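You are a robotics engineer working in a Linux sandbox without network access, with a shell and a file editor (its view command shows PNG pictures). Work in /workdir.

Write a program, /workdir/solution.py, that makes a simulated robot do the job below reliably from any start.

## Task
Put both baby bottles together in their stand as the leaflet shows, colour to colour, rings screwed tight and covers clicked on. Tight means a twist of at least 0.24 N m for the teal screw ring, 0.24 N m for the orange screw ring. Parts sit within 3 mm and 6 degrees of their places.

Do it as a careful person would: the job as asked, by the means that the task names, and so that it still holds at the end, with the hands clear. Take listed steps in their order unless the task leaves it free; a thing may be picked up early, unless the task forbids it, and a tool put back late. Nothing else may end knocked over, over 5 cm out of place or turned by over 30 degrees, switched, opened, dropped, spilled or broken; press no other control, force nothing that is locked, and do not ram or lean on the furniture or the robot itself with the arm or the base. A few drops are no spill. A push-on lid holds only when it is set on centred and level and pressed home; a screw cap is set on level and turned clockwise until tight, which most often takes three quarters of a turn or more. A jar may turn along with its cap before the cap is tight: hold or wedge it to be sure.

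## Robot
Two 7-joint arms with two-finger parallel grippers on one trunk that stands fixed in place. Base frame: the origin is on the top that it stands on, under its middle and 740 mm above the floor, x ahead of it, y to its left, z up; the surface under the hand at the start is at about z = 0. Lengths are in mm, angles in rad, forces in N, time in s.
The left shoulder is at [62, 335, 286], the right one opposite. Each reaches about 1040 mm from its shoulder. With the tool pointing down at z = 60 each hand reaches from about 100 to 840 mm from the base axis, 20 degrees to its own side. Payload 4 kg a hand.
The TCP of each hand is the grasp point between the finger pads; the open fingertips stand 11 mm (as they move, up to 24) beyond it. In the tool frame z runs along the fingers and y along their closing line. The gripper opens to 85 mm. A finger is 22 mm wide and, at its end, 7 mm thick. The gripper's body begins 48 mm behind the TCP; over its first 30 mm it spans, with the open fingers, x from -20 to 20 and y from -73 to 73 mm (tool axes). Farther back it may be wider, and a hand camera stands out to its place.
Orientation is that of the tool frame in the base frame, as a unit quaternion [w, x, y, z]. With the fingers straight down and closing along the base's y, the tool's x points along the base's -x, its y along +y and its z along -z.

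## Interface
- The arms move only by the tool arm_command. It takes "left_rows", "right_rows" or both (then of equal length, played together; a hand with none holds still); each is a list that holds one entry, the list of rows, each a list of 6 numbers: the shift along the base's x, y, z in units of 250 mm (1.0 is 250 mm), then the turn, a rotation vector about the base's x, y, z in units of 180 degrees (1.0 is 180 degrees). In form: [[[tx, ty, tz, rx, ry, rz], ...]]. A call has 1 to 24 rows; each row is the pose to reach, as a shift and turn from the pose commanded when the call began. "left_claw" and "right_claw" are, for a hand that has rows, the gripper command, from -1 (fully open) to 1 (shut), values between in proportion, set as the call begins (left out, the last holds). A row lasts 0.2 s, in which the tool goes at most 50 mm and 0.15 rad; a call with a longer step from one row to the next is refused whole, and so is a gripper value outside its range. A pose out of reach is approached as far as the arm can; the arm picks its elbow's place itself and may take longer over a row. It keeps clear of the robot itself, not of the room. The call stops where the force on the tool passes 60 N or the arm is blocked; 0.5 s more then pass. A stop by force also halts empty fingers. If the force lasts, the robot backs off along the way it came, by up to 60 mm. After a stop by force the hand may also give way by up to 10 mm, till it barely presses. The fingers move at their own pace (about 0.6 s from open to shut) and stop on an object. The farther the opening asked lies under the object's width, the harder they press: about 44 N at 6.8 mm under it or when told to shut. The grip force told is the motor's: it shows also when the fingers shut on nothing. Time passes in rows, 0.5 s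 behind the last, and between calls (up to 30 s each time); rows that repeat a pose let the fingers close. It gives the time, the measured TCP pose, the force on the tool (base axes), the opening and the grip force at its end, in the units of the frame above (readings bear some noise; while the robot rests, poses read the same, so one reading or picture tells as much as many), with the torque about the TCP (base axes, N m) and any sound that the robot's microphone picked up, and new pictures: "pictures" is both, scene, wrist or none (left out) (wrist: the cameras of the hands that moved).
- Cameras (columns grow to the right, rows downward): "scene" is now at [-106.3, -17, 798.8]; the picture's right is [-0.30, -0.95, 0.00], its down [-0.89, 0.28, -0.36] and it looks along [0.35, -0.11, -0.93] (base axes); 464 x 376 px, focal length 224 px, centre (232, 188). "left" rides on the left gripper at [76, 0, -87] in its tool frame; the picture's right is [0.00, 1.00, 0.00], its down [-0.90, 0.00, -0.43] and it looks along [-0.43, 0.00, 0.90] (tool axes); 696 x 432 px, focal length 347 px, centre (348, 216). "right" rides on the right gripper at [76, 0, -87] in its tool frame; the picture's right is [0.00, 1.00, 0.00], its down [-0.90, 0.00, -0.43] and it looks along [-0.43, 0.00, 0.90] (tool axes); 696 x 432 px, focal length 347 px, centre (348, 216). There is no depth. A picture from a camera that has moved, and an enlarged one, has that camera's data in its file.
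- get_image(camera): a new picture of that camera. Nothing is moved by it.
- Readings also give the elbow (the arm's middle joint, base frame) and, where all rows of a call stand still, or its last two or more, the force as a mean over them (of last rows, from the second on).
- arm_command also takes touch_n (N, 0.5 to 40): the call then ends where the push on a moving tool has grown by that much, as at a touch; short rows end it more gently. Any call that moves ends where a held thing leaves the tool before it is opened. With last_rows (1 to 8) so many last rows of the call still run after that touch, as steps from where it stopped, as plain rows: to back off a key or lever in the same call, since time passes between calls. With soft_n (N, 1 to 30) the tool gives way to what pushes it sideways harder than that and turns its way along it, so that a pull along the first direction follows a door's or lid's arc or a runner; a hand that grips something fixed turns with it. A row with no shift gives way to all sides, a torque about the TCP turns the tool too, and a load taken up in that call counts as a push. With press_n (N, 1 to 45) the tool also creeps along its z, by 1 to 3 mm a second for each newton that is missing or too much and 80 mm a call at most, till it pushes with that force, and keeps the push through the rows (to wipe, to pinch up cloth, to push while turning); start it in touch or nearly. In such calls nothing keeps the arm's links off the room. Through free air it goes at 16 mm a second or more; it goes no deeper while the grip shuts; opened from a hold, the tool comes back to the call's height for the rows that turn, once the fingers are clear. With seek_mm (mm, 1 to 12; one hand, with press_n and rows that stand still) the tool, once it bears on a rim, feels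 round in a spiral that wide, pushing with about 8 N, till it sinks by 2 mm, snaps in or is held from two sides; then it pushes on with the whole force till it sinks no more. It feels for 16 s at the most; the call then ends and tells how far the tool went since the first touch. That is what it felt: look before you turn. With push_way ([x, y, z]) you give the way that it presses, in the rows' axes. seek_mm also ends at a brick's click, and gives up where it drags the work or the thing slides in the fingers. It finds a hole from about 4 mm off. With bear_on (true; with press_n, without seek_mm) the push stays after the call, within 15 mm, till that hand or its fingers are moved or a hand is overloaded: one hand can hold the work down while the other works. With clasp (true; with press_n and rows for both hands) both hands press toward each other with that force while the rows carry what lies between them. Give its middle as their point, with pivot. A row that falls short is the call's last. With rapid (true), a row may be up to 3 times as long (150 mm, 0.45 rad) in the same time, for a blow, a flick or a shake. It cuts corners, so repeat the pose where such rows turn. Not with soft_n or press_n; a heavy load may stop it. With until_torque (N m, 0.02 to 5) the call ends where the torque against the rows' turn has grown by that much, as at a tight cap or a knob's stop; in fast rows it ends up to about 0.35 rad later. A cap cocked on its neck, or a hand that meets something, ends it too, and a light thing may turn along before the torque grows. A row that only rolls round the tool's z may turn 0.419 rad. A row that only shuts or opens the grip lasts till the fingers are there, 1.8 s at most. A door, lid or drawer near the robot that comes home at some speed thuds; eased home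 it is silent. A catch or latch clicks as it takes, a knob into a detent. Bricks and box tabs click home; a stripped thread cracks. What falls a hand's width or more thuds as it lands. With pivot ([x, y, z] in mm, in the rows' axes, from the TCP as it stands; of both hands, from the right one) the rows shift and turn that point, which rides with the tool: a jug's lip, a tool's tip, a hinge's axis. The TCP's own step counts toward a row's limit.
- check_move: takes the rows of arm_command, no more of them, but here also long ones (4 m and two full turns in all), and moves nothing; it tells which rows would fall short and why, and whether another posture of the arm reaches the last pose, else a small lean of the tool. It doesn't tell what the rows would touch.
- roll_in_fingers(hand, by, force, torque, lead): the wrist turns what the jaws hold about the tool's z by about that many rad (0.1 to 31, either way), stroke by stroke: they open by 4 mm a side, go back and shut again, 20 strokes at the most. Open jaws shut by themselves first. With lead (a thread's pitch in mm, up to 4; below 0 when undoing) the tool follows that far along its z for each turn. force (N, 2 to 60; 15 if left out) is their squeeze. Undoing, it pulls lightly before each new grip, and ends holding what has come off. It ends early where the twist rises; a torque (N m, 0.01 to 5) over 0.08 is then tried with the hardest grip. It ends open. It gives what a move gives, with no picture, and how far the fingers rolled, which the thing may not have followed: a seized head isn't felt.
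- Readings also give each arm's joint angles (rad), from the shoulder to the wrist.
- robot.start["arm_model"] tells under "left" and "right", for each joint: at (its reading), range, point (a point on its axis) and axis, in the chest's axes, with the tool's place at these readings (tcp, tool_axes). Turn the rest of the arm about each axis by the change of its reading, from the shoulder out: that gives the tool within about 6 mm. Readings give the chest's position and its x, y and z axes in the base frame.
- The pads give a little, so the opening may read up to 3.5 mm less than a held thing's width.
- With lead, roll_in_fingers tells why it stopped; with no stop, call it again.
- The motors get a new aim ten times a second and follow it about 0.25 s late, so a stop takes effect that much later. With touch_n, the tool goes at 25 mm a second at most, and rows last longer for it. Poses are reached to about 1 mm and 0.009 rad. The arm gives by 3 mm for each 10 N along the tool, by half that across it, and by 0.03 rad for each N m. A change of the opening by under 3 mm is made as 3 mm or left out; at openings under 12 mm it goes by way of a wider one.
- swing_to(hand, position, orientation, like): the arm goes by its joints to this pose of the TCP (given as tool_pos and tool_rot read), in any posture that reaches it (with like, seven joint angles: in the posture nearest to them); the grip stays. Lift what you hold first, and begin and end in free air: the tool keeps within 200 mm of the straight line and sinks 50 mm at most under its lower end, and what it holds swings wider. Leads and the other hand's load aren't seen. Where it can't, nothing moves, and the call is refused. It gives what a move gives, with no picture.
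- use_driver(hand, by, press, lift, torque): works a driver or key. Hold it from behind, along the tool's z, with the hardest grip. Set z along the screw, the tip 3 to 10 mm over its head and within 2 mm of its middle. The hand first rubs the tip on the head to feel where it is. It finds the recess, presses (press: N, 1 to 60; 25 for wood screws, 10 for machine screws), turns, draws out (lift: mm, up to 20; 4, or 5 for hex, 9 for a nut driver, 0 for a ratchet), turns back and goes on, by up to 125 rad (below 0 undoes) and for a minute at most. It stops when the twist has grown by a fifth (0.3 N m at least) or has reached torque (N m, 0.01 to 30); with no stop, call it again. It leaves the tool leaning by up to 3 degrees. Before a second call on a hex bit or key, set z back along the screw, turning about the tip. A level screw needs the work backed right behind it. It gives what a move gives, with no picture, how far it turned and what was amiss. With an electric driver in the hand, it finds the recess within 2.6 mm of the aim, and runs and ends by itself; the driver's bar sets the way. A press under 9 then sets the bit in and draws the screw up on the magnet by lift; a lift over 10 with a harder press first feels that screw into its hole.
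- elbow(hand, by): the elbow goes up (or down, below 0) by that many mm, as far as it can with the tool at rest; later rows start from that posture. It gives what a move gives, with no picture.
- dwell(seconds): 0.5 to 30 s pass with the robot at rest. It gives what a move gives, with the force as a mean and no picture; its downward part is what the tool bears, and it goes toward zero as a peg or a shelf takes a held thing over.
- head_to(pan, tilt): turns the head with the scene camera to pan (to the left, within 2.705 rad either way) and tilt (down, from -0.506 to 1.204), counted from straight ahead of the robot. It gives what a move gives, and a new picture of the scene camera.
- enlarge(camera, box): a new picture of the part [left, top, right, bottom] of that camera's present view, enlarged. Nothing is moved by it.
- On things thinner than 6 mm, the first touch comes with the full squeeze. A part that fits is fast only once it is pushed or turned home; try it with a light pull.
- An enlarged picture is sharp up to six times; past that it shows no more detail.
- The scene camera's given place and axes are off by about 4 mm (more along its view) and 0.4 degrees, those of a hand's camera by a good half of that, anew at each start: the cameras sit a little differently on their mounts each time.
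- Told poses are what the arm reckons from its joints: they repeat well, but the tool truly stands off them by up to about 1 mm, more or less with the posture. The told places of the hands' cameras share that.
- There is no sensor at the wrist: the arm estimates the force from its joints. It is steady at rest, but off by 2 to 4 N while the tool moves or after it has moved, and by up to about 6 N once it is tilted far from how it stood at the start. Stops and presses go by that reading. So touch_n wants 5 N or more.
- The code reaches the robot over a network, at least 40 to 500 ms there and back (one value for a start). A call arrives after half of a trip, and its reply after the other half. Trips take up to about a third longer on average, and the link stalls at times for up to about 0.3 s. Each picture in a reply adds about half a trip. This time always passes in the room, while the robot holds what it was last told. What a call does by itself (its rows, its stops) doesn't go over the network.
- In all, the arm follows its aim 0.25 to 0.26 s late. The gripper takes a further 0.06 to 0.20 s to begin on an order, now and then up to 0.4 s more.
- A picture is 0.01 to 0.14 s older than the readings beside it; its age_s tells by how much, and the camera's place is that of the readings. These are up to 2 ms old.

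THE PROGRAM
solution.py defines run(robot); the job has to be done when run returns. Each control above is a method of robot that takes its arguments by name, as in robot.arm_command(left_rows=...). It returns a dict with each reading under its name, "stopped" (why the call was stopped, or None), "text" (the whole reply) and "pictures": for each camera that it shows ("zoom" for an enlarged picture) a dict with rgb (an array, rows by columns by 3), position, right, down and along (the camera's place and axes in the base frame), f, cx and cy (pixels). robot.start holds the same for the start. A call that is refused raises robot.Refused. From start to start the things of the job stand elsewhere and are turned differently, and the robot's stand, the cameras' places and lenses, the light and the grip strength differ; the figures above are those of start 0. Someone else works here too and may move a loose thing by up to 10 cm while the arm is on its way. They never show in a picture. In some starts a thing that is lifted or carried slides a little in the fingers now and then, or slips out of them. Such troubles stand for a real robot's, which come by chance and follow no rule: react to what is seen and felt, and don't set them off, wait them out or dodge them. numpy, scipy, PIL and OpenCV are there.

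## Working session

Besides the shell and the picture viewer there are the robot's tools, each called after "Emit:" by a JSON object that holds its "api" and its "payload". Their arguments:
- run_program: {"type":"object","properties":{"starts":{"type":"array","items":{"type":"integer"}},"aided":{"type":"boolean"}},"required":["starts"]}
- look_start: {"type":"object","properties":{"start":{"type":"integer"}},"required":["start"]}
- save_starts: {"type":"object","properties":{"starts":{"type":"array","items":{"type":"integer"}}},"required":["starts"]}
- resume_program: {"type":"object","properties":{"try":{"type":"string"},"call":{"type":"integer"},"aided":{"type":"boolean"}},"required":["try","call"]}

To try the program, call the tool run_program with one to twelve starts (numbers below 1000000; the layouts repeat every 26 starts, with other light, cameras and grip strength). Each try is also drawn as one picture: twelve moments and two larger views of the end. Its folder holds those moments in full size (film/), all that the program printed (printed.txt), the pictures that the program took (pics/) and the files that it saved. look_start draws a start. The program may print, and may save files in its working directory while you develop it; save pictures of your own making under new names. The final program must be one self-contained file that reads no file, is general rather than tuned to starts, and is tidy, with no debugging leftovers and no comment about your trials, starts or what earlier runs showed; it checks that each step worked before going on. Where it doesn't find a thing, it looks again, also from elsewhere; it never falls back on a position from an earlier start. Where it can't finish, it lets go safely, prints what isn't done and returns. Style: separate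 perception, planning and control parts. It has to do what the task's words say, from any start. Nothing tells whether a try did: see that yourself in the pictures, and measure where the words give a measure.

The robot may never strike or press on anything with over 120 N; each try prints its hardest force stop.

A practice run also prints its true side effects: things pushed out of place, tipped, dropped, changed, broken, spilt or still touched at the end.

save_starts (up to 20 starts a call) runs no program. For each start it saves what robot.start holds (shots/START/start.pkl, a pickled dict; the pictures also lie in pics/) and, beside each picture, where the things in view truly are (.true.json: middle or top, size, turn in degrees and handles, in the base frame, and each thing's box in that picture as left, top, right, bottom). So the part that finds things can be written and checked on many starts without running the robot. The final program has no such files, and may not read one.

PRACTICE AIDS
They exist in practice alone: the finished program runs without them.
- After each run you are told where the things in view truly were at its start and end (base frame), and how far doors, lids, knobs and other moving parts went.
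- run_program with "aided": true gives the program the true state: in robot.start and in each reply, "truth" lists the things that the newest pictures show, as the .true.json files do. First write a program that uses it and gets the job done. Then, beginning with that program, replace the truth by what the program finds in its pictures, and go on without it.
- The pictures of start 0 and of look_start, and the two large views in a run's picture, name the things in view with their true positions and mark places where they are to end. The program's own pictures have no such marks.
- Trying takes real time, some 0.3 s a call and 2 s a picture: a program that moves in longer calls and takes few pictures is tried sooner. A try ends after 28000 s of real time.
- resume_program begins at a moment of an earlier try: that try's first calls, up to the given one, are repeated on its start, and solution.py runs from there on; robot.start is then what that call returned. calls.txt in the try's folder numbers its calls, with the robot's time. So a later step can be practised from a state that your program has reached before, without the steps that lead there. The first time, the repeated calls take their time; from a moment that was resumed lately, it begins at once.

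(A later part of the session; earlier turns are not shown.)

```bash
cd /workdir; cat src/e_control.py; sed -n 1,300p src/d_planning.py
```

```text
# ======================================================================================================================
# Control
# ======================================================================================================================


class Trouble(Exception):
    """A step did not work out. The job looks again and goes on from what it sees."""


class Link:
    """The robot's controls, with its latest readings and what its microphone picked up."""

    def __init__(self, robot):
        self.robot, self.readings, self.heard = robot, dict(robot.start), []

    def call(self, control, **arguments):
        try:
            reply = getattr(self.robot, control)(**arguments)
        except self.robot.Refused as refusal:
            raise Trouble(f"{control} was refused: {refusal}") from refusal
        self.readings.update(reply)
        self.heard += [str(reply["heard"])] if reply.get("heard") else []
        return reply

    def picture(self, camera, window=None):
        if window is None:
            return self.call("get_image", camera=camera)["pictures"][camera]
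        return self.call("enlarge", camera=camera, box=[int(edge) for edge in window])["pictures"]["zoom"]


class Hand:
    """Moves one arm and its fingers."""

    def __init__(self, link, side, arm):
        self.link, self.side, self.arm = link, side, arm
        self.load = None  # the thing in the fingers
        self.hold = None  # its pose in the tool frame

    def reading(self, name):
        return np.array(self.link.readings[f"{self.side}_{name}"], float)

    @property
    def pose(self):
        return frame(self.reading("tool_pos"), Rotation.from_quat(np.roll(self.reading("tool_rot"), -1)).as_matrix())

    @property
    def joints(self):
        return self.reading("joint angles")

    @property
    def width(self):
        return float(self.reading("width"))

    @property
    def grips(self):
        return self.reading("grip_force") > 1.5 and self.width > 3

    def balls(self):
        return hand_balls(self.width, self.load and Thing(self.load.kind, self.hold))

    def command(self, shifts, turns, **options):
        """Plays rows of shifts and rotation vectors. Gives why they were stopped, or None."""
        rows = np.c_[np.asarray(shifts) / 250, np.asarray(turns) / np.pi].tolist()
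        return self.checked(self.link.call("arm_command", **{f"{self.side}_rows": [rows]}, **options))

    def checked(self, reply):
        stopped = reply["stopped"]
        if stopped and self.load and "left the tool" in stopped:
            raise Trouble(f"the {self.load} slipped out of the {self.side} hand")
        return stopped

    def glide(self, goal, step=30, touch=None):
        """Moves the tool in a straight line. With touch it ends early at that force, and says whether it did."""
        shift = goal[:3, 3] - self.pose[:3, 3]
        twist = Rotation.from_matrix(goal[:3, :3] @ self.pose[:3, :3].T).as_rotvec()
        count = int(max(np.linalg.norm(shift) / step, np.linalg.norm(twist) / 0.14)) + 1
        share = np.minimum(np.arange(1, min(count, 23) + 2) / count, 1)[:, None]
        stopped = self.command(share * shift, share * twist, **({"touch_n": touch} if touch else {}))
        if stopped and touch and "as much as was asked" in stopped:
            return True
        if stopped:
            raise Trouble(stopped)
        if count > 23:
            return self.glide(goal, step, touch)
        if distance(self.pose, goal) > 5:
            raise Trouble(f"the {self.side} hand fell short by {distance(self.pose, goal):.0f} mm")
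        return False

    def settle(self, goal):
        """Moves to a pose and takes out what is left of the error."""
        for _ in range(2):
            if distance(self.pose, goal) > 0.5 or np.abs(self.pose - goal)[:3, :3].max() > 0.01:
                self.glide(goal)

    def swing(self, q):
        goal = self.arm.forward(q)[0][0]
        orientation = np.roll(Rotation.from_matrix(goal[:3, :3]).as_quat(), 1)
        stopped = self.checked(self.link.call("swing_to", hand=self.side, position=goal[:3, 3].tolist(),
                                              orientation=orientation.tolist(), like=q.tolist()))
        if stopped or distance(self.pose, goal) > 15:
            raise Trouble(stopped or f"the {self.side} arm did not arrive")

    def grip(self, opening):
        """Drives the fingers to an opening, and waits until they stand."""
        for _ in range(3):
            before = self.width
            self.command(np.zeros((3, 3)), np.zeros((3, 3)), **{f"{self.side}_claw": float(1 - opening / 42.5)})
            if abs(self.width - opening) < 0.5 or abs(self.width - before) < 0.4:
                break

    def press(self, force, rows=5):
        return self.command(np.zeros((rows, 3)), np.zeros((rows, 3)), press_n=force)

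    def screw(self, angle, force, centre):
        """Turns the tool clockwise about the vertical through centre while it presses down."""
        count = int(angle / 0.14) + 1
        share = np.arange(1, count + 1)[:, None] / count
        drift = np.clip((centre - self.pose[:3, 3]) * (1, 1, 0), -2, 2)
        return self.command(np.minimum(3 * share, 1) * drift, -share * angle * Z, press_n=force)

    def twist(self, angle, centre):
        """Turns the tool clockwise by a small angle about the vertical through centre."""
        return self.command([ORIGIN], [-angle * Z], pivot=((centre - self.pose[:3, 3]) * (1, 1, 0)).tolist())

    def torque(self, count):
        """The mean of some readings at rest of the clockwise torque on the tool, as seen from above."""
        return -np.mean([self.link.call("dwell", seconds=0.5)[f"{self.side}_torque"][2] for _ in range(count)])

    def ease_off(self, force):
        """Rises after a press, which leaves the arm's aim below the tool."""
        self.command([(6 + 0.8 * force) * Z] * 2, np.zeros((2, 3)))


# ======================================================================================================================
# Planning: arm model, clearance, paths and grasps
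# ======================================================================================================================

DOWN = frame(ORIGIN, np.diag([-1.0, 1, -1]))  # the fingers straight down
SPINS = np.linspace(0, 2 * np.pi, 24, endpoint=False)
HOVER = 70  # how far the hand stands back to look at what it is about to reach for
SWEEP = 0.24  # how far a ring is turned in one stroke while the other hand holds the bottle


class ArmModel:
    """Kinematics of one arm, for many postures at once."""

    def __init__(self, model, chest):
        rot, shift, points, axes = np.eye(3), np.array(chest, float), [], []
        for at, point, axis in zip(model["at"], np.array(model["point"]), unit(model["axis"])):
            points.append(rot @ point + shift)
            axes.append(rot @ axis)
            back = rot_about(axis, -at)
            shift = shift + rot @ (point - back @ point)
            rot = rot @ back
        self.points, self.axes = np.array(points), np.array(axes)
        self.tcp = rot @ model["tcp"] + shift
        self.tool = Rotation.from_matrix(rot @ np.array(model["tool_axes"]).T).as_matrix()
        self.low, self.high = np.array(model["range"]).T
        self.signs = np.sign(self.axes.sum(axis=1))
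        self.shoulder = np.r_[self.points[0, :2], self.points[1, 2]]
        self.upper, self.fore, self.hand = np.diff(np.r_[self.points[[1, 3, 5], 2], self.tcp[2]])

    def forward(self, q):
        """The tool poses, and a point on each joint's axis with that axis."""
        q = np.atleast_2d(q)
        rot, shift = np.tile(np.eye(3), (len(q), 1, 1)), np.zeros((len(q), 3))
        points, axes = np.empty((len(q), 7, 3)), np.empty((len(q), 7, 3))
        for j in range(7):
            points[:, j] = rot @ self.points[j] + shift
            axes[:, j] = rot @ self.axes[j]
            rot = rot @ rot_about(self.axes[j], q[:, j])
            shift = points[:, j] - rot @ self.points[j]
        return frame(rot @ self.tcp + shift, rot @ self.tool), points, axes

    def follow(self, q, goal, rounds=4):
        """The postures next to q that reach the goals, and by how much they miss them."""
        q = np.array(np.atleast_2d(q))
        for left in range(rounds, -1, -1):
            tool, points, axes = self.forward(q)
            twist = np.cross(tool[:, :3, :3], goal[..., :3, :3], axis=-2).sum(axis=-1) / 2
            miss = np.c_[goal[..., :3, 3] - tool[:, :3, 3], 300 * twist]
            if left:
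                jac = np.concatenate([np.cross(axes, tool[:, None, :3, 3] - points), 300 * axes], axis=2)
                gram = jac.transpose(0, 2, 1) @ jac + 60 * np.eye(6)
                q += np.clip((jac @ np.linalg.solve(gram, miss[..., None]))[..., 0], -0.3, 0.3)
        return q, np.linalg.norm(miss, axis=1)

    def postures(self, goals, swivels=(0, -0.45, 0.45, -0.9, 0.9)):
        """Postures that reach the goals with the elbow swivelled out of its highest place; with each its goal's index."""
        line = goals[:, :3, 3] - self.hand * goals[:, :3, 2] - self.shoulder
        far = np.linalg.norm(line, axis=1)
        bend = np.arccos(np.clip((far**2 - self.upper**2 - self.fore**2) / (2 * self.upper * self.fore), -1, 1))
        near = np.flatnonzero((bend > 0.2) & (bend < self.high[3]))
        index, swivel, back, flip = (g.ravel() for g in np.meshgrid(near, swivels, (1, -1), (1, -1), indexing="ij"))
        line, far, bend = line[index], far[index], bend[index]
        out = unit(line)
        up = unit(Z - out[:, 2:] * out)
        lift = np.arcsin(self.fore * np.sin(bend) / far)[:, None]
        side = np.cos(swivel)[:, None] * up + np.sin(swivel)[:, None] * np.cross(out, up)
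        upper = np.cos(lift) * out + np.sin(lift) * side
        q1, q2 = np.arctan2(back * upper[:, 1], back * upper[:, 0]), back * np.arccos(np.clip(upper[:, 2], -1, 1))
        rot = rot_about(Z, q1) @ rot_about(Y, q2)
        fore = np.einsum("nji,nj->ni", rot, line - self.upper * upper)
        q3 = np.arctan2(fore[:, 1], fore[:, 0])
        m = (rot @ rot_about(Z, q3) @ rot_about(Y, bend)).transpose(0, 2, 1) @ goals[index, :3, :3] @ self.tool.T
        q5, q6 = np.arctan2(flip * m[:, 1, 2], flip * m[:, 0, 2]), flip * np.arccos(np.clip(m[:, 2, 2], -1, 1))
        q7 = np.arctan2(flip * m[:, 2, 1], -flip * m[:, 2, 0])
        q = np.c_[q1, q2, q3, bend, q5, q6, q7] * self.signs
        keep = (self.room(q) > 0.03) & (np.abs(q1) < 2.4) & (np.abs(q3) < 2.2)
        index = index[keep]
        q, miss = self.follow(q[keep], goals[index])
        return index[miss < 1], q[miss < 1]

    def room(self, q):
        """The least angle that any joint has left to its end."""
        return np.minimum(q - self.low, self.high - q).min(axis=-1)

    def awkwardness(self, q):
        """Grows near the joints' ends and near postures in which a straight move needs fast joints."""
        def under(limit, value):
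            return np.maximum(0, 1 - value / limit)
        return 3 * under(0.45, self.room(q)) + 2 * under(0.7, q[:, 3]) + 2 * under(0.45, np.abs(q[:, 5]))

    def balls(self, q, hand):
        """Centres and radii of balls that cover the upper arm (4), the forearm (5) and the given hand."""
        tool, points, _ = self.forward(q)
        shoulder, elbow, wrist = (points[:, j, None] for j in (1, 3, 5))
        upper = shoulder + np.array([0.3, 0.53, 0.77, 1])[:, None] * (elbow - shoulder)
        fore = elbow + np.linspace(0.2, 1, 5)[:, None] * (wrist - elbow)
        centres = np.concatenate([upper, fore, apply(tool, hand[:, :3])], axis=1)
        return centres, np.r_[56, 56, 56, 63, 54, 52, 50, 50, 55, hand[:, 3]]

    def pieces(self, q):
        """Convex pieces that cover the arm, from its column to the fingertips."""
        centres, radii = self.balls(q, np.array([(0, 0, -250, 48), (0, 0, -140, 60), (0, 0, -80, 80), (0, 0, 0, 55.0)]))
        return sleeve(np.r_[[self.shoulder * (1, 1, 0), self.shoulder], centres[0]], np.r_[55, 55, radii])


class Solid:
    """A convex obstacle, with the gap that close work needs from it and the gap that a path should keep."""

    def __init__(self, points, radius=0.0, rot=np.eye(3), need=3.0, wish=35.0):
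        self.normals = DIRECTIONS @ rot.T
        self.offsets = (points @ self.normals.T).max(axis=0) + radius
        self.centre = (points.min(axis=0) + points.max(axis=0)) / 2
        self.size = np.linalg.norm(points - self.centre, axis=1).max() + radius
        self.need, self.wish = need, wish

    @classmethod
    def rod(cls, start, end, radius, need):
        return cls(np.array([start, end], float), radius, along(start, np.subtract(end, start))[:3, :3], need, need + 20)

    def gaps(self, centres, radii):
        offset = centres - self.centre
        gaps = np.sqrt(np.einsum("nsi,nsi->ns", offset, offset)) - self.size - radii
        rows, columns = np.nonzero(gaps < self.wish + 10)
        gaps[rows, columns] = (centres[rows, columns] @ self.normals.T - self.offsets).max(axis=1) - radii[columns]
        return gaps.min(axis=1)


@dataclass
class Wall:
    """All that lies beyond a plane."""
    normal: np.ndarray
    offset: float
    need: float
    wish: float

    def gaps(self, centres, radii):
        return (self.offset - centres @ self.normal - radii).min(axis=1)


MAST = [Solid(lathe((52, 0), (52, 35)), need=10, wish=30), Solid(box((-130, 72), (-30, 30), (35, 115)), need=12),
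        Solid.rod((0, 0, 100), (-150, 0, 700), 28, 25), Solid.rod((-150, 0, 800), (-150, 0, 830), 110, 25)]


def hand_balls(width, load=None):
    """Balls that cover the hand, and points of the load, which is a thing whose pose is in the tool frame."""
    balls = gripper_pieces(width)
    if load:
        points = np.concatenate(load.pieces())[::8]
        balls.append(np.c_[points, np.zeros(len(points))])
    return np.concatenate(balls)


class Space:
    """The free space of one arm."""

    def __init__(self, arm, world, other, other_q, close=(), absent=()):
        """The hand may brush the things in close; those in absent are left out."""
        self.arm = arm
        self.solids = [Wall(-Z, 0, 0.3, 120)] + MAST
        self.solids += [Wall(normal, offset, 5, 25) for normal, offset, walled in world.edges if walled]
        for thing in world.things:
            if thing not in absent:
                need = -2.5 if thing in close else 12 if thing.kind == "leaflet" else 3
                self.solids += [Solid(piece, rot=thing.pose[:3, :3], need=need) for piece in thing.pieces()]
        self.column = Solid.rod(arm.shoulder * (1, 1, 0), arm.shoulder, 55, 12)
        self.solids.append(Solid.rod(other.shoulder * (1, 1, 0), other.shoulder, 60, 15))
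        tool, points, _ = (value[0] for value in other.forward(other_q))
        joints = [other.shoulder, points[3], points[5], backed(tool, 195)[:3, 3]]
        self.solids += [Solid.rod(a, b, radius, 15) for a, b, radius in zip(joints, joints[1:], (62, 56, 50))]
        *fingers, body = gripper_pieces(66)
        self.solids += [Solid(apply(tool, group[:, :3]), group[:, 3].max(), tool[:3, :3], 6, 20)
                        for group in fingers + list(body[:, None])]
        self.need = np.array([solid.need for solid in self.solids] + [self.column.need, 12])
        self.wish = np.array([solid.wish for solid in self.solids] + [self.column.wish, 30])

    def gaps(self, q, hand):
        """For each posture, the gaps to all obstacles and to the arm itself."""
        centres, radii = self.arm.balls(q, hand)
        own = np.linalg.norm(centres[:, :3, None] - centres[:, None, 9:], axis=3) - radii[:3, None] - radii[9:]
        gaps = [solid.gaps(centres, radii) for solid in self.solids]
        return np.stack(gaps + [self.column.gaps(centres[:, 5:], radii[5:]), own.min(axis=(1, 2))], axis=1)

    def spare(self, q, hand):
        """The least gap beyond what is needed, the table aside, or below 0 where the arm meets something."""
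        spare = self.gaps(q, hand) - self.need
        return np.where(spare[:, 0] < 0, spare[:, 0], spare[:, 1:].min(axis=1))

    def hand_fits(self, tools, hand):
        centres = apply(tools, hand[:, :3])
        return np.all([solid.gaps(centres, hand[:, 3]) > solid.need for solid in self.solids], axis=0)

    def track(self, q, starts, goals, hand):
        """Follows straight moves of the tool. Gives the last postures and a cost, which is infinite where it fails."""
        q, cost = q.copy(), np.zeros(len(q))
        shift = goals[:, :3, 3] - starts[:, :3, 3]
        steps = int(np.linalg.norm(shift, axis=1).max(initial=0) // 36) + 1
        for step in range(1, steps + 1):
            live = np.flatnonzero(np.isfinite(cost))
            after, miss = self.arm.follow(q[live], moved(goals[live], shift[live] * (step / steps - 1)), 3)
            smooth = (miss < 1.5) & (np.abs(after - q[live]).max(axis=1, initial=0) < 0.45)
            cost[live] = np.maximum(cost[live], np.where(smooth, self.cost(after, hand), np.inf))
            q[live] = after
        return q, cost

    def cost(self, q, hand):
        spare = self.spare(q, hand)
        cost = self.arm.awkwardness(q) + 2 * np.maximum(0, 1 - spare / 15)
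        return np.where((spare > 0) & (self.arm.room(q) > 0.07), cost, np.inf)

    def options(self, tools, hand, ways):
        """Postures at the tool poses from which each way, a list of (poses, hand), can be followed.

        Gives the index of the pose, the cost, and the postures at the end of each way."""
        fits = np.flatnonzero(self.hand_fits(tools, hand))
        index, q = self.arm.postures(tools[fits])
        index, ends = fits[index], []
        cost = self.cost(q, hand)
        for way in ways:
            starts, end = tools, q
            for goals, way_hand in way:
                keep = np.isfinite(cost)
                index, cost, q, end, ends = index[keep], cost[keep], q[keep], end[keep], [e[keep] for e in ends]
                end, way_cost = self.track(end, starts[index], goals[index], way_hand)
                cost, starts = np.maximum(cost, way_cost), goals
            ends.append(end)
        keep = np.isfinite(cost)
        cost = cost + 0.3 * np.abs(q[:, 2])
        return index[keep], cost[keep], [end[keep] for end in ends]

    def path(self, start, goal, hand, rng):
        """Postures between which the joints can move in straight lines from start to goal, or None."""
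        at_ends = self.gaps(np.array([start, goal]), hand).min(axis=0)
        for wish in (self.wish, (self.wish + self.need) / 2):
            limit = np.minimum(wish, at_ends - np.clip(0.25 * (at_ends - self.need), 1.5, None))

            def advance(a, b):
                """The farthest free posture on the line from a to b."""
                steps = np.linspace(a, b, int(np.abs(b - a) @ (40, 40, 30, 30, 18, 18, 6) / 1.5) + 2)
                blocked = np.flatnonzero((self.gaps(steps[1:], hand) < limit).any(axis=1))
                return steps[blocked[0]] if len(blocked) else b

            way = self.connect(start, goal, advance, rng)
            if way:
                return self.shorten(way, advance, rng)
        return None

    def connect(self, start, goal, advance, rng):
        """Grows a tree of postures from each end until the two meet."""
        if advance(start, goal) is goal:
            return [start, goal]
        trees = [[start]], [[goal]]
        for attempt in range(250):
            own, other = trees[attempt % 2], trees[1 - attempt % 2]
            aim = start + rng.random() * (goal - start) + rng.normal(0, 0.3 + attempt / 200, 7)
            aim[1] *= rng.random()
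            aim = np.clip(aim, self.arm.low + 0.15, self.arm.high - 0.15)
            branch = min(own, key=lambda b: np.abs(b[-1] - aim).sum())
            new = branch[-1] + 0.85 * (advance(branch[-1], aim) - branch[-1])
            if np.abs(new - branch[-1]).max() > 0.05:
                own.append(branch + [new])
                meet = min(other, key=lambda b: np.abs(b[-1] - new).sum())
                if advance(meet[-1], new) is new:
                    way = own[-1] + meet[::-1]
                    return way if own is trees[0] else way[::-1]
        return None

    def shorten(self, way, advance, rng):
        def free(a, b):
            return advance(a, b) is b
        for _ in range(12):
            for i in range(len(way) - 2, 0, -1):
                before, after = way[i - 1], way[i + 1]
                nearer = way[i] + (before + rng.random() * (after - before) - way[i]) * rng.uniform(0.2, 0.6, 7)
                if free(before, after):
                    del way[i]
                elif free(before, nearer) and free(nearer, after):
                    way[i] = nearer
        return [q for a, b in zip(way, way[1:]) for q in self.split(a, b)]

    def split(self, a, b):
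        """Cuts a joint move into swings in which the tool keeps near a straight line."""
        places = self.arm.forward(np.linspace(a, b, 13))[0][:, :3, 3]
        stray = np.linalg.norm(places - np.linspace(places[0], places[-1], 13), axis=1).max()
        if stray < 130 and places[:, 2].min() > places[[0, -1], 2].min() - 25:
            return [b]
        return self.split(a, (a + b) / 2) + self.split((a + b) / 2, b)


@dataclass
class Grasp:
    side: str
    tool: np.ndarray  # the tool's pose in the part's frame, as the part lies
    hold: np.ndarray  # the part's pose in the tool frame, once it is held
    opening: float
    squeeze: float
    posture: np.ndarray = None  # at the hover pose
    lifted: np.ndarray = None  # the posture after the lift
    lift: float = 0.0
    cost: float = 0.0
    key: tuple = ()
```

```bash
cd /workdir; sed -n 300,600p src/d_planning.py; cat dev/views.py
```

```text
    key: tuple = ()
    shove: np.ndarray = None  # a shift over the table that takes the place of the lift


@dataclass
class Reach:
    side: str
    poses: list  # of the tool, from outside to the grasp
    outside: np.ndarray  # the posture at the first pose
    there: np.ndarray  # and at the last
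    cost: float


def pinch(height, width, lean, spin=0.0, depth=5):
    """The tool's pose in a part's frame, with the lowest point of the pads at the given height."""
    corner = (11 - depth) * np.clip(-lean / 0.45, -1, 1)
    drop = depth * np.cos(lean) + (11 - abs(corner)) * abs(np.sin(lean))
    return frame((height + drop) * Z) @ turn(Z, spin) @ turn(Y, lean) @ DOWN @ frame([-corner, 0, depth - finger_tip(width)])


def release_pose(seat, kind, hold):
    """Where a held part is let go: on its seat, but for a vent as far above it as keeps the fingers off the rim."""
    tips = apply(seat @ np.linalg.inv(hold), box((-11, 11), (0,), (finger_tip(FITTINGS[kind].width),)))
    return moved(seat, max(0, RIM + 1.5 - tips[:, 2].min()) * Z) if kind == "vent" else seat


class Planner:
    """Chooses hands, grasps and postures. It moves nothing."""

    def __init__(self, arms, world, postures):
        self.arms, self.world, self.postures = arms, world, postures
        self.rng = np.random.default_rng(1)
        self.failed = set()  # keys of grasps that the robot could not carry out

    def other(self, side):
        return next(name for name in self.arms if name != side)

    def space(self, side, other_q=None, **kinds):
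        other = self.other(side)
        other_q = self.postures(other) if other_q is None else other_q
        return Space(self.arms[side], self.world, self.arms[other], other_q, **kinds)

    def free_space(self, side, **kinds):
        """The space of an arm while the other one rests."""
        return self.space(side, self.rest(self.other(side)), **kinds)

    def rest(self, side):
        """A raised posture that is out of the other arm's way and out of the head camera's view."""
        arm = self.arms[side]
        q = np.array([[swing, 0.05, 0, 0.9, 0, 0.5, 0] for swing in (0, 0.3, -0.3, 0.6, -0.6)]) * arm.signs
        centres, radii = arm.balls(q, hand_balls(85))
        gaps = [Wall(normal, offset, 0, 0).gaps(centres[:, 4:], radii[4:]) for normal, offset, walled in self.world.edges if walled]
        q = q[np.argmax(np.min(gaps + [np.full(len(q), 30)], axis=0))]
        q[6] = self.postures(side)[6]
        return q

    def effort(self, side, q):
        return 0.35 * np.abs(q - self.postures(side)).max(axis=-1)

    def lookouts(self, side, point, stand_off):
        """Postures in which a hand points at a place on the table, with their costs, the best first."""
        for lean in (0, 0.45, 0.9):
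            tools = frame(point * (1, 1, 0)) @ turn(Z, SPINS) @ turn(Y, lean) @ DOWN @ frame(-stand_off * Z)
            _, cost, (q,) = self.free_space(side).options(tools, hand_balls(85), [[]])
            if len(q):
                return sorted(zip(cost + self.effort(side, q) + 3 * lean, q), key=lambda option: option[0])
        return []

    def lookout(self, point):
        """An arm and a posture in which its camera has a place on the table well in view, or None."""
        found = [(cost, side, q) for side in self.arms for cost, q in self.lookouts(side, point, 250)[:1]]
        return min(found, key=lambda option: option[0])[1:] if found else None

    def roll_overs(self, side):
        """Crisp things, each with postures in which the hand points at it and which differ by a roll of the wrist."""
        found, space = [], self.free_space(side)
        for thing in self.world.all("ring") + self.world.all("teat"):
            for cost, q in self.lookouts(side, thing.middle(), 145)[:1]:
                rolled = np.c_[np.tile(q[:6], (21, 1)), np.linspace(2, -2, 21) * (1 if q[6] > 0 else -1)]
                if space.spare(rolled, hand_balls(85)).min() > 12:
                    found.append((cost + (thing.kind != "ring"), thing, rolled[::10]))
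        return [option[1:] for option in sorted(found, key=lambda option: option[0])]

    def ways_to_grip(self, part):
        """Groups of grasps from which the part can be mounted; within a group they differ by a spin about its axis."""
        fit = FITTINGS[part.kind]
        for rank, lean in enumerate(fit.leans):
            tools = np.array([pinch(fit.grip_at, fit.width, lean, spin, fit.depth) for spin in SPINS])
            level = np.abs((part.pose @ tools)[:, 2, 1])
            yield lean, tools, np.linalg.inv(tools[0]), 0.45 * rank + 6 * level, fit.width + 20, fit.squeeze

    def ways_to_fetch(self, part):
        """Grasps of a lying vent by its tube, which the closing fingers swing into line. They are only good for moving
        it over the table."""
        if part.kind == "vent" and tilt_of(part.pose) > 1:
            skews = np.linspace(-1, 1, 15)
            for lean, spin in [(0, 0), (0.5, 0)] + [(lean, np.pi) for lean in (0, 0.5, 0.8, 1.0, 1.12)]:
                tools = self.astride(part, 40, 2, 7, lean, spin + skews)
                hold = np.linalg.inv(part.pose @ tools[len(skews) // 2]) @ part.pose
                yield (lean, spin), tools, hold, 1 + lean + 4 * np.abs(skews), 48, 2

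    def astride(self, part, out, height, width, lean, skews):
        """Tool poses in a lying vent's frame, at a distance out from its tip and skewed to it about the vertical."""
        heading = np.arctan2(part.pose[1, 2], part.pose[0, 2])
        place = apply(part.pose, out * Z[None])[0] * (1, 1, 0)
        return np.linalg.inv(part.pose) @ frame(place) @ [pinch(height, width, lean, heading + skew) for skew in skews]

    def shove(self, part):
        """For a lying vent that no grasp reaches: a move of the open hand that rolls its head round its tip, or None."""
        skews = np.array([-0.8, -0.6, -0.4, 0.4, 0.6, 0.8])
        ways = [(("shove", lean), self.astride(part, 92, 10, 38, lean, skews), None, lean + np.abs(skews), 58, 58)
                for lean in (0.8, 1.0, 1.12) if part.kind == "vent" and tilt_of(part.pose) > 1]
        grasps = [grasp for side in self.arms for group in self.picks(side, part, ways) for grasp in group]
        for grasp in sorted(grasps, key=lambda grasp: grasp.cost):
            tool, head = part.pose @ grasp.tool, 92 * part.pose[:3, 2] * (1, 1, 0)
            shift = rot_about(Z, 0.8 * skews[grasp.key[3]]) @ head - head
            grasp.shove = shift + 9 * np.sign(shift @ tool[:3, 1]) * tool[:3, 1]
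            if self.free_space(grasp.side, absent=[part]).hand_fits(moved(tool, grasp.shove)[None], hand_balls(58))[0]:
                return grasp
        return None

    def picks(self, side, part, ways, count=40):
        """For each group of grasps, those that the arm can reach and lift from, the best first."""
        space = self.free_space(side, close=[part] + self.world.mounted(part.well or ""))
        for name, tools, hold, costs, opening, squeeze in ways:
            world_tools, hand = part.pose @ tools, hand_balls(opening)
            for lift in (max(110, 50 + FITTINGS[part.kind].entry), 60)[:1 if part.well else 2]:
                index, cost, (hover, lifted) = space.options(
                    world_tools, hand, [[(backed(world_tools, HOVER), hand)], [(moved(world_tools, lift * Z), hand)]])
                if len(index):
                    break
            cost = cost + costs[index] + self.effort(side, hover)
            grasps = [Grasp(side, tools[index[i]], hold, opening, squeeze, hover[i], lifted[i], lift, cost[i],
                            (part, side, name, index[i])) for i in np.argsort(cost)]
            grasps = [grasp for grasp in grasps if grasp.key not in self.failed][:count]
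            if grasps:
                yield grasps

    def places(self, side, part, hold, goal, entry, well=None):
        """Ways to set a held part down at the goal, turned at will about the vertical.

        Gives the tool poses, their costs and the postures from which the hand looks before it goes down."""
        space = self.free_space(side, close=self.world.mounted(well or ""), absent=[part])
        width = FITTINGS[part.kind].width
        hand, loaded = hand_balls(width + 14), hand_balls(width, Thing(part.kind, hold))
        tools = frame(goal[:3, 3]) @ turn(Z, SPINS) @ frame(ORIGIN, goal[:3, :3]) @ np.linalg.inv(hold)
        above = moved(tools, (entry + 12) * Z)
        index, cost, (look,) = space.options(tools, hand, [[(above, hand), (backed(above, HOVER), loaded)]])
        return tools[index], cost, look

    def mountings(self, side, part, hold, well):
        seat = self.world.seat(part.kind, well)
        goal = release_pose(seat, part.kind, hold)
        return self.places(side, part, hold, goal, FITTINGS[part.kind].entry - distance(goal, seat), well)

    def direct(self, part, well):
        """The best grasp with which one arm can both take the part and mount it, or None."""
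        best = None
        for side in self.arms:
            idle = 0.8 * (np.abs(self.postures(side) - self.rest(side)).max() < 0.2)
            ways = (way for way in self.ways_to_grip(part) if not best or way[3].min() + idle < best.cost - 1)
            for grasps in self.picks(side, part, ways):
                _, costs, looks = self.mountings(side, part, grasps[0].hold, well)
                for grasp in grasps if len(costs) else ():
                    grasp.cost += idle + (costs + 0.35 * np.abs(looks - grasp.lifted).max(axis=1)).min()
                    best = grasp if not best or grasp.cost < best.cost else best
        return best

    def free_spots(self, part, side):
        """Clear places on the table for the part, the handiest first."""
        spots = np.array([(x, y, 0.0) for x in range(120, 800, 30) for y in range(-600, 601, 30)])
        solids = self.free_space(side, absent=[part]).solids[1:]
        clear = np.min([solid.gaps(spots[:, None] + 20 * Z, np.zeros(1)) for solid in solids]
                       + [offset - spots @ normal - 40 for normal, offset, _ in self.world.edges], axis=0)
        reach = np.array([np.linalg.norm((spots - arm.shoulder)[:, :2], axis=1) for arm in self.arms.values()])
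        cost = np.abs(reach - 430).max(axis=0) / 100 + np.maximum(0, 110 - clear) / 15 + self.rng.random(len(spots))
        return spots[clear > 60][np.argsort(cost[clear > 60])]

    def set_down(self, side, part, hold, lying, well=None):
        """A place on the table for a held part, tilted like the pose lying; with a well, one from which it can be
        mounted there. Gives the tool pose and the posture above it, or None."""
        middle = replace(part, pose=lying).middle() * (1, 1, 0)
        for spot in self.free_spots(part, side)[:8]:
            goal = moved(lying, spot - middle)
            pivot = frame(np.linalg.inv(goal)[:3] @ np.r_[spot, 1])
            tools, costs, looks = self.places(side, part, hold @ pivot, goal @ pivot, 30)
            for i in np.argsort(costs + self.effort(side, looks))[:12:4]:
                before, part.pose = part.pose, tools[i] @ hold
                good = not well or self.direct(part, well)
                part.pose = before
                if good:
                    return tools[i], looks[i]
        return None

    def relay(self, part, well):
        """A grasp with which the part can be moved to a handier place, or None."""
        ways = list(self.ways_to_grip(part)) + list(self.ways_to_fetch(part))
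        grasps = [group[0] for side in self.arms for group in self.picks(side, part, ways)]
        for grasp in sorted(grasps, key=lambda g: g.cost)[:4]:
            if self.set_down(grasp.side, part, grasp.hold, part.pose, well):
                return grasp
        return self.shove(part)

    def slide(self, thing, shift):
        """A grasp with which an upright thing is slid over the table by the shift, or None."""
        ways = list(self.ways_to_grip(thing))
        for grasp in sorted((group[0] for side in self.arms for group in self.picks(side, thing, ways)), key=lambda g: g.cost):
            space, tool = self.free_space(grasp.side, absent=[thing]), (thing.pose @ grasp.tool)[None]
            hand = hand_balls(grasp.opening, Thing(thing.kind, np.linalg.inv(moved(tool[0], -Z)) @ thing.pose))
            if len(space.options(tool, hand, [[(moved(tool, shift), hand), (backed(moved(tool, shift), HOVER), hand)]])[0]):
                return replace(grasp, shove=shift + 0.5 * Z)
        return None

    def make_room(self, part, well):
        """A neighbour that keeps the hands from a part, with a grasp that slides it aside a little; or None."""
        def takeable():
            return self.direct(part, well) or self.relay(part, well)

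        others = [thing for thing in self.world.things if thing is not part and thing.kind in FITTINGS
                  and not thing.well and thing.home is None and tilt_of(thing.pose) < 0.1]
        for thing in sorted(others, key=lambda thing: distance(thing.pose, part.pose))[:3]:
            home, shifts = thing.pose, circle(40, 0, count=8)
            thing.pose = moved(home, 2000 * Z)
            grasp = takeable()
            if grasp:
                way = (part.pose @ grasp.tool)[:3, 2]
                off_line = np.abs(np.cross(home[:3, 3] + shifts - part.middle(), way)[:, 2])
            for shift in shifts[np.argsort(-off_line)[:5]] if grasp else ():
                thing.pose = moved(home, shift)
                good, thing.pose = takeable(), home
                slide = good and self.slide(thing, shift)
                if slide:
                    return slide, thing
            thing.pose = home
        return None

    def from_above(self, thing, height, width, opening):
        """For each arm, the postures that bring the fingertips straight down to a height on a mounted thing.

        Gives the side, the tool pose and the posture above it, the best first."""
        tools = frame(thing.pose[:3, 3]) @ np.array([pinch(height, width, 0, spin) for spin in SPINS])
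        hand, found = hand_balls(opening), []
        for side in self.arms:
            space = self.free_space(side, close=self.world.mounted(thing.well))
            index, cost, (above,) = space.options(tools, hand, [[(moved(tools, 50 * Z), hand)]])
            found += zip(cost + self.effort(side, above), [side] * len(index), tools[index], above)
        return [option[1:] for option in sorted(found, key=lambda option: option[0])]

    def free_roll(self, side, q, well):
        """How far the wrist can roll from q, against the clock and with it, as seen from above."""
        arm, angles = self.arms[side], np.arange(0, 5.6, 0.1)
        space = self.free_space(side, close=self.world.mounted(well))
        clockwise = -np.sign(arm.forward(q)[2][0, 6, 2])
        free = []
        for way in (-clockwise, clockwise):
            rolled = q + np.outer(way * angles, np.eye(7)[6])
            good = (space.spare(rolled, hand_balls(64)) > 0) & (np.abs(rolled[:, 6]) < max(2.65, abs(q[6]) + 0.01))
            free.append(angles[max(0, np.argmin(np.r_[good, False]) - 1)])
        return free

    def reaches(self, side, space, thing, leans, tools, sweep):
        """Ways in to grasps of a mounted thing, from which the hand can also turn it clockwise by the sweep."""
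        centre, hand = frame(thing.pose[:3, 3]), hand_balls(70)
        tools = centre @ (turn(Z, SPINS) @ tools[:, None]).reshape(-1, 4, 4)
        near = backed(tools, 62)
        far, swept = moved(near, 50 * Z), centre @ turn(Z, -sweep) @ np.linalg.inv(centre) @ tools
        index, cost, (there, _, outside) = space.options(tools, hand, [[], [(swept, hand)], [(near, hand), (far, hand)]])
        cost = cost + self.effort(side, outside) + 1.5 * np.abs(np.repeat(leans, len(SPINS)) - leans[0])[index]
        return [Reach(side, [far[i], near[i], tools[i]], *rest) for i, *rest in zip(index, outside, there, cost)]

    def twisting(self, bottle, ring):
        """Ways for one hand to hold a mounted bottle from the side, and for the other to twist its ring; or None."""
        fit, stack = FITTINGS["ring"], self.world.mounted(ring.well)
        flat, steep = (1.5, 1.3, 1.1, 0.9, -1.1, -0.9), (0, 0.4, -0.4, 0.8, 1.2)
        on_bottle = frame(56 * Z) @ turn(Y, flat) @ DOWN @ frame(-6 * Z)
        on_ring = np.array([pinch(fit.grip_at, fit.width, lean) for lean in steep])
        holds = [hold for side in self.arms
                 for hold in self.reaches(side, self.free_space(side, close=[bottle]), bottle, flat, on_bottle, 0)]
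        pairs, tried = [], []
        for hold in sorted(holds, key=lambda hold: hold.cost + self.rng.random()):
            if not any(hold.side == other.side and np.allclose(hold.poses[0], other.poses[0]) for other in tried):
                tried.append(hold)
                side = self.other(hold.side)
                twists = self.reaches(side, self.space(side, hold.there, close=stack), ring, steep, on_ring, SWEEP)
                pairs += [(hold, twist) for twist in twists]
            if pairs and len(tried) >= 4:
                break
        return min(pairs, key=lambda pair: pair[0].cost + pair[1].cost, default=None)
import sys,pickle,glob,cv2,numpy as np
def load(f):
    d=pickle.load(open(f,'rb')); d['rgb']=cv2.imdecode(d['png'],1); return d
if __name__=='__main__':
    run=sys.argv[1]; fs=sorted(glob.glob(f'/workdir/runs/{run}/view*.pkl'))
    if len(sys.argv)==2:
        for f in fs:
            d=pickle.load(open(f,'rb')); print(f[-7:-4],d['clock'],d['where'],d.get('side'),d.get('width'),d.get('load'),d['tool'][:3,3].round() if 'tool' in d else '')
    else:
        cols=int(sys.argv[2]); sc=float(sys.argv[3]); ims=[]
        for k in sys.argv[4:]:
            d=load(fs[int(k)]); im=cv2.resize(d['rgb'][...,::-1],None,fx=sc,fy=sc,interpolation=cv2.INTER_AREA); cv2.putText(im,f"{k} {d['where']} {d['clock']}",(3,14),0,0.5,(0,255,255),1); ims.append(im)
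        h=max(i.shape[0] for i in ims); w=max(i.shape[1] for i in ims); M=np.zeros((-(-len(ims)//cols)*h,cols*w,3),np.uint8)
        for k,i in enumerate(ims): r,c=divmod(k,cols); M[r*h:r*h+i.shape[0],c*w:c*w+i.shape[1]]=i
        cv2.imwrite('/workdir/view/v.png',M)
```

```bash
cd /workdir; python dev/views.py 026_start3; python dev/views.py 026_start3 3 0.7 9 10 11 12 13 14; ls runs/026_start3 runs/026_start3/film
```

```text
000 8.8 mosaic None None None 
001 22.4 calibrate left 85.0 None [ 499. -208.  145.]
002 29.1 calibrate left 85.0 None [ 499. -208.  145.]
003 35.7 calibrate left 85.0 None [ 500. -208.  145.]
004 44.9 calibrate right 85.0 None [ 490. -193.  145.]
005 51.6 calibrate right 85.0 None [ 491. -193.  145.]
006 58.2 calibrate right 85.0 None [ 491. -193.  145.]
007 61.9 look_at right 85.0 None [614. -59. 250.]
008 67.8 take right 60.1 None [ 481. -310.  184.]
009 69.3 take right 60.1 None [ 482. -317.  149.]
010 77.9 take right 38.6 ('bottle', 'teal') [ 481. -317.  224.]
011 83.0 mount right 38.6 ('bottle', 'teal') [658. -59. 230.]
012 85.2 mount right 38.6 ('bottle', 'teal') [660. -59. 171.]
013 89.0 mount right 38.6 ('bottle', 'teal') [660. -60. 154.]
014 96.9 mount right 53.8 None [660. -59. 181.]
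runs/026_start3:
calls.txt
film
film.png
pics
printed.txt
solution.py
start.pkl
view000.pkl
view001.pkl
view002.pkl
view003.pkl
view004.pkl
view005.pkl
view006.pkl
view007.pkl
view008.pkl
view009.pkl
view010.pkl
view011.pkl
view012.pkl
view013.pkl
view014.pkl

runs/026_start3/film:
00_0s.png
01_6s.png
02_20s.png
03_29s.png
04_36s.png
05_52s.png
06_58s.png
07_72s.png
08_78s.png
09_83s.png
10_94s.png
11_98s.png
```

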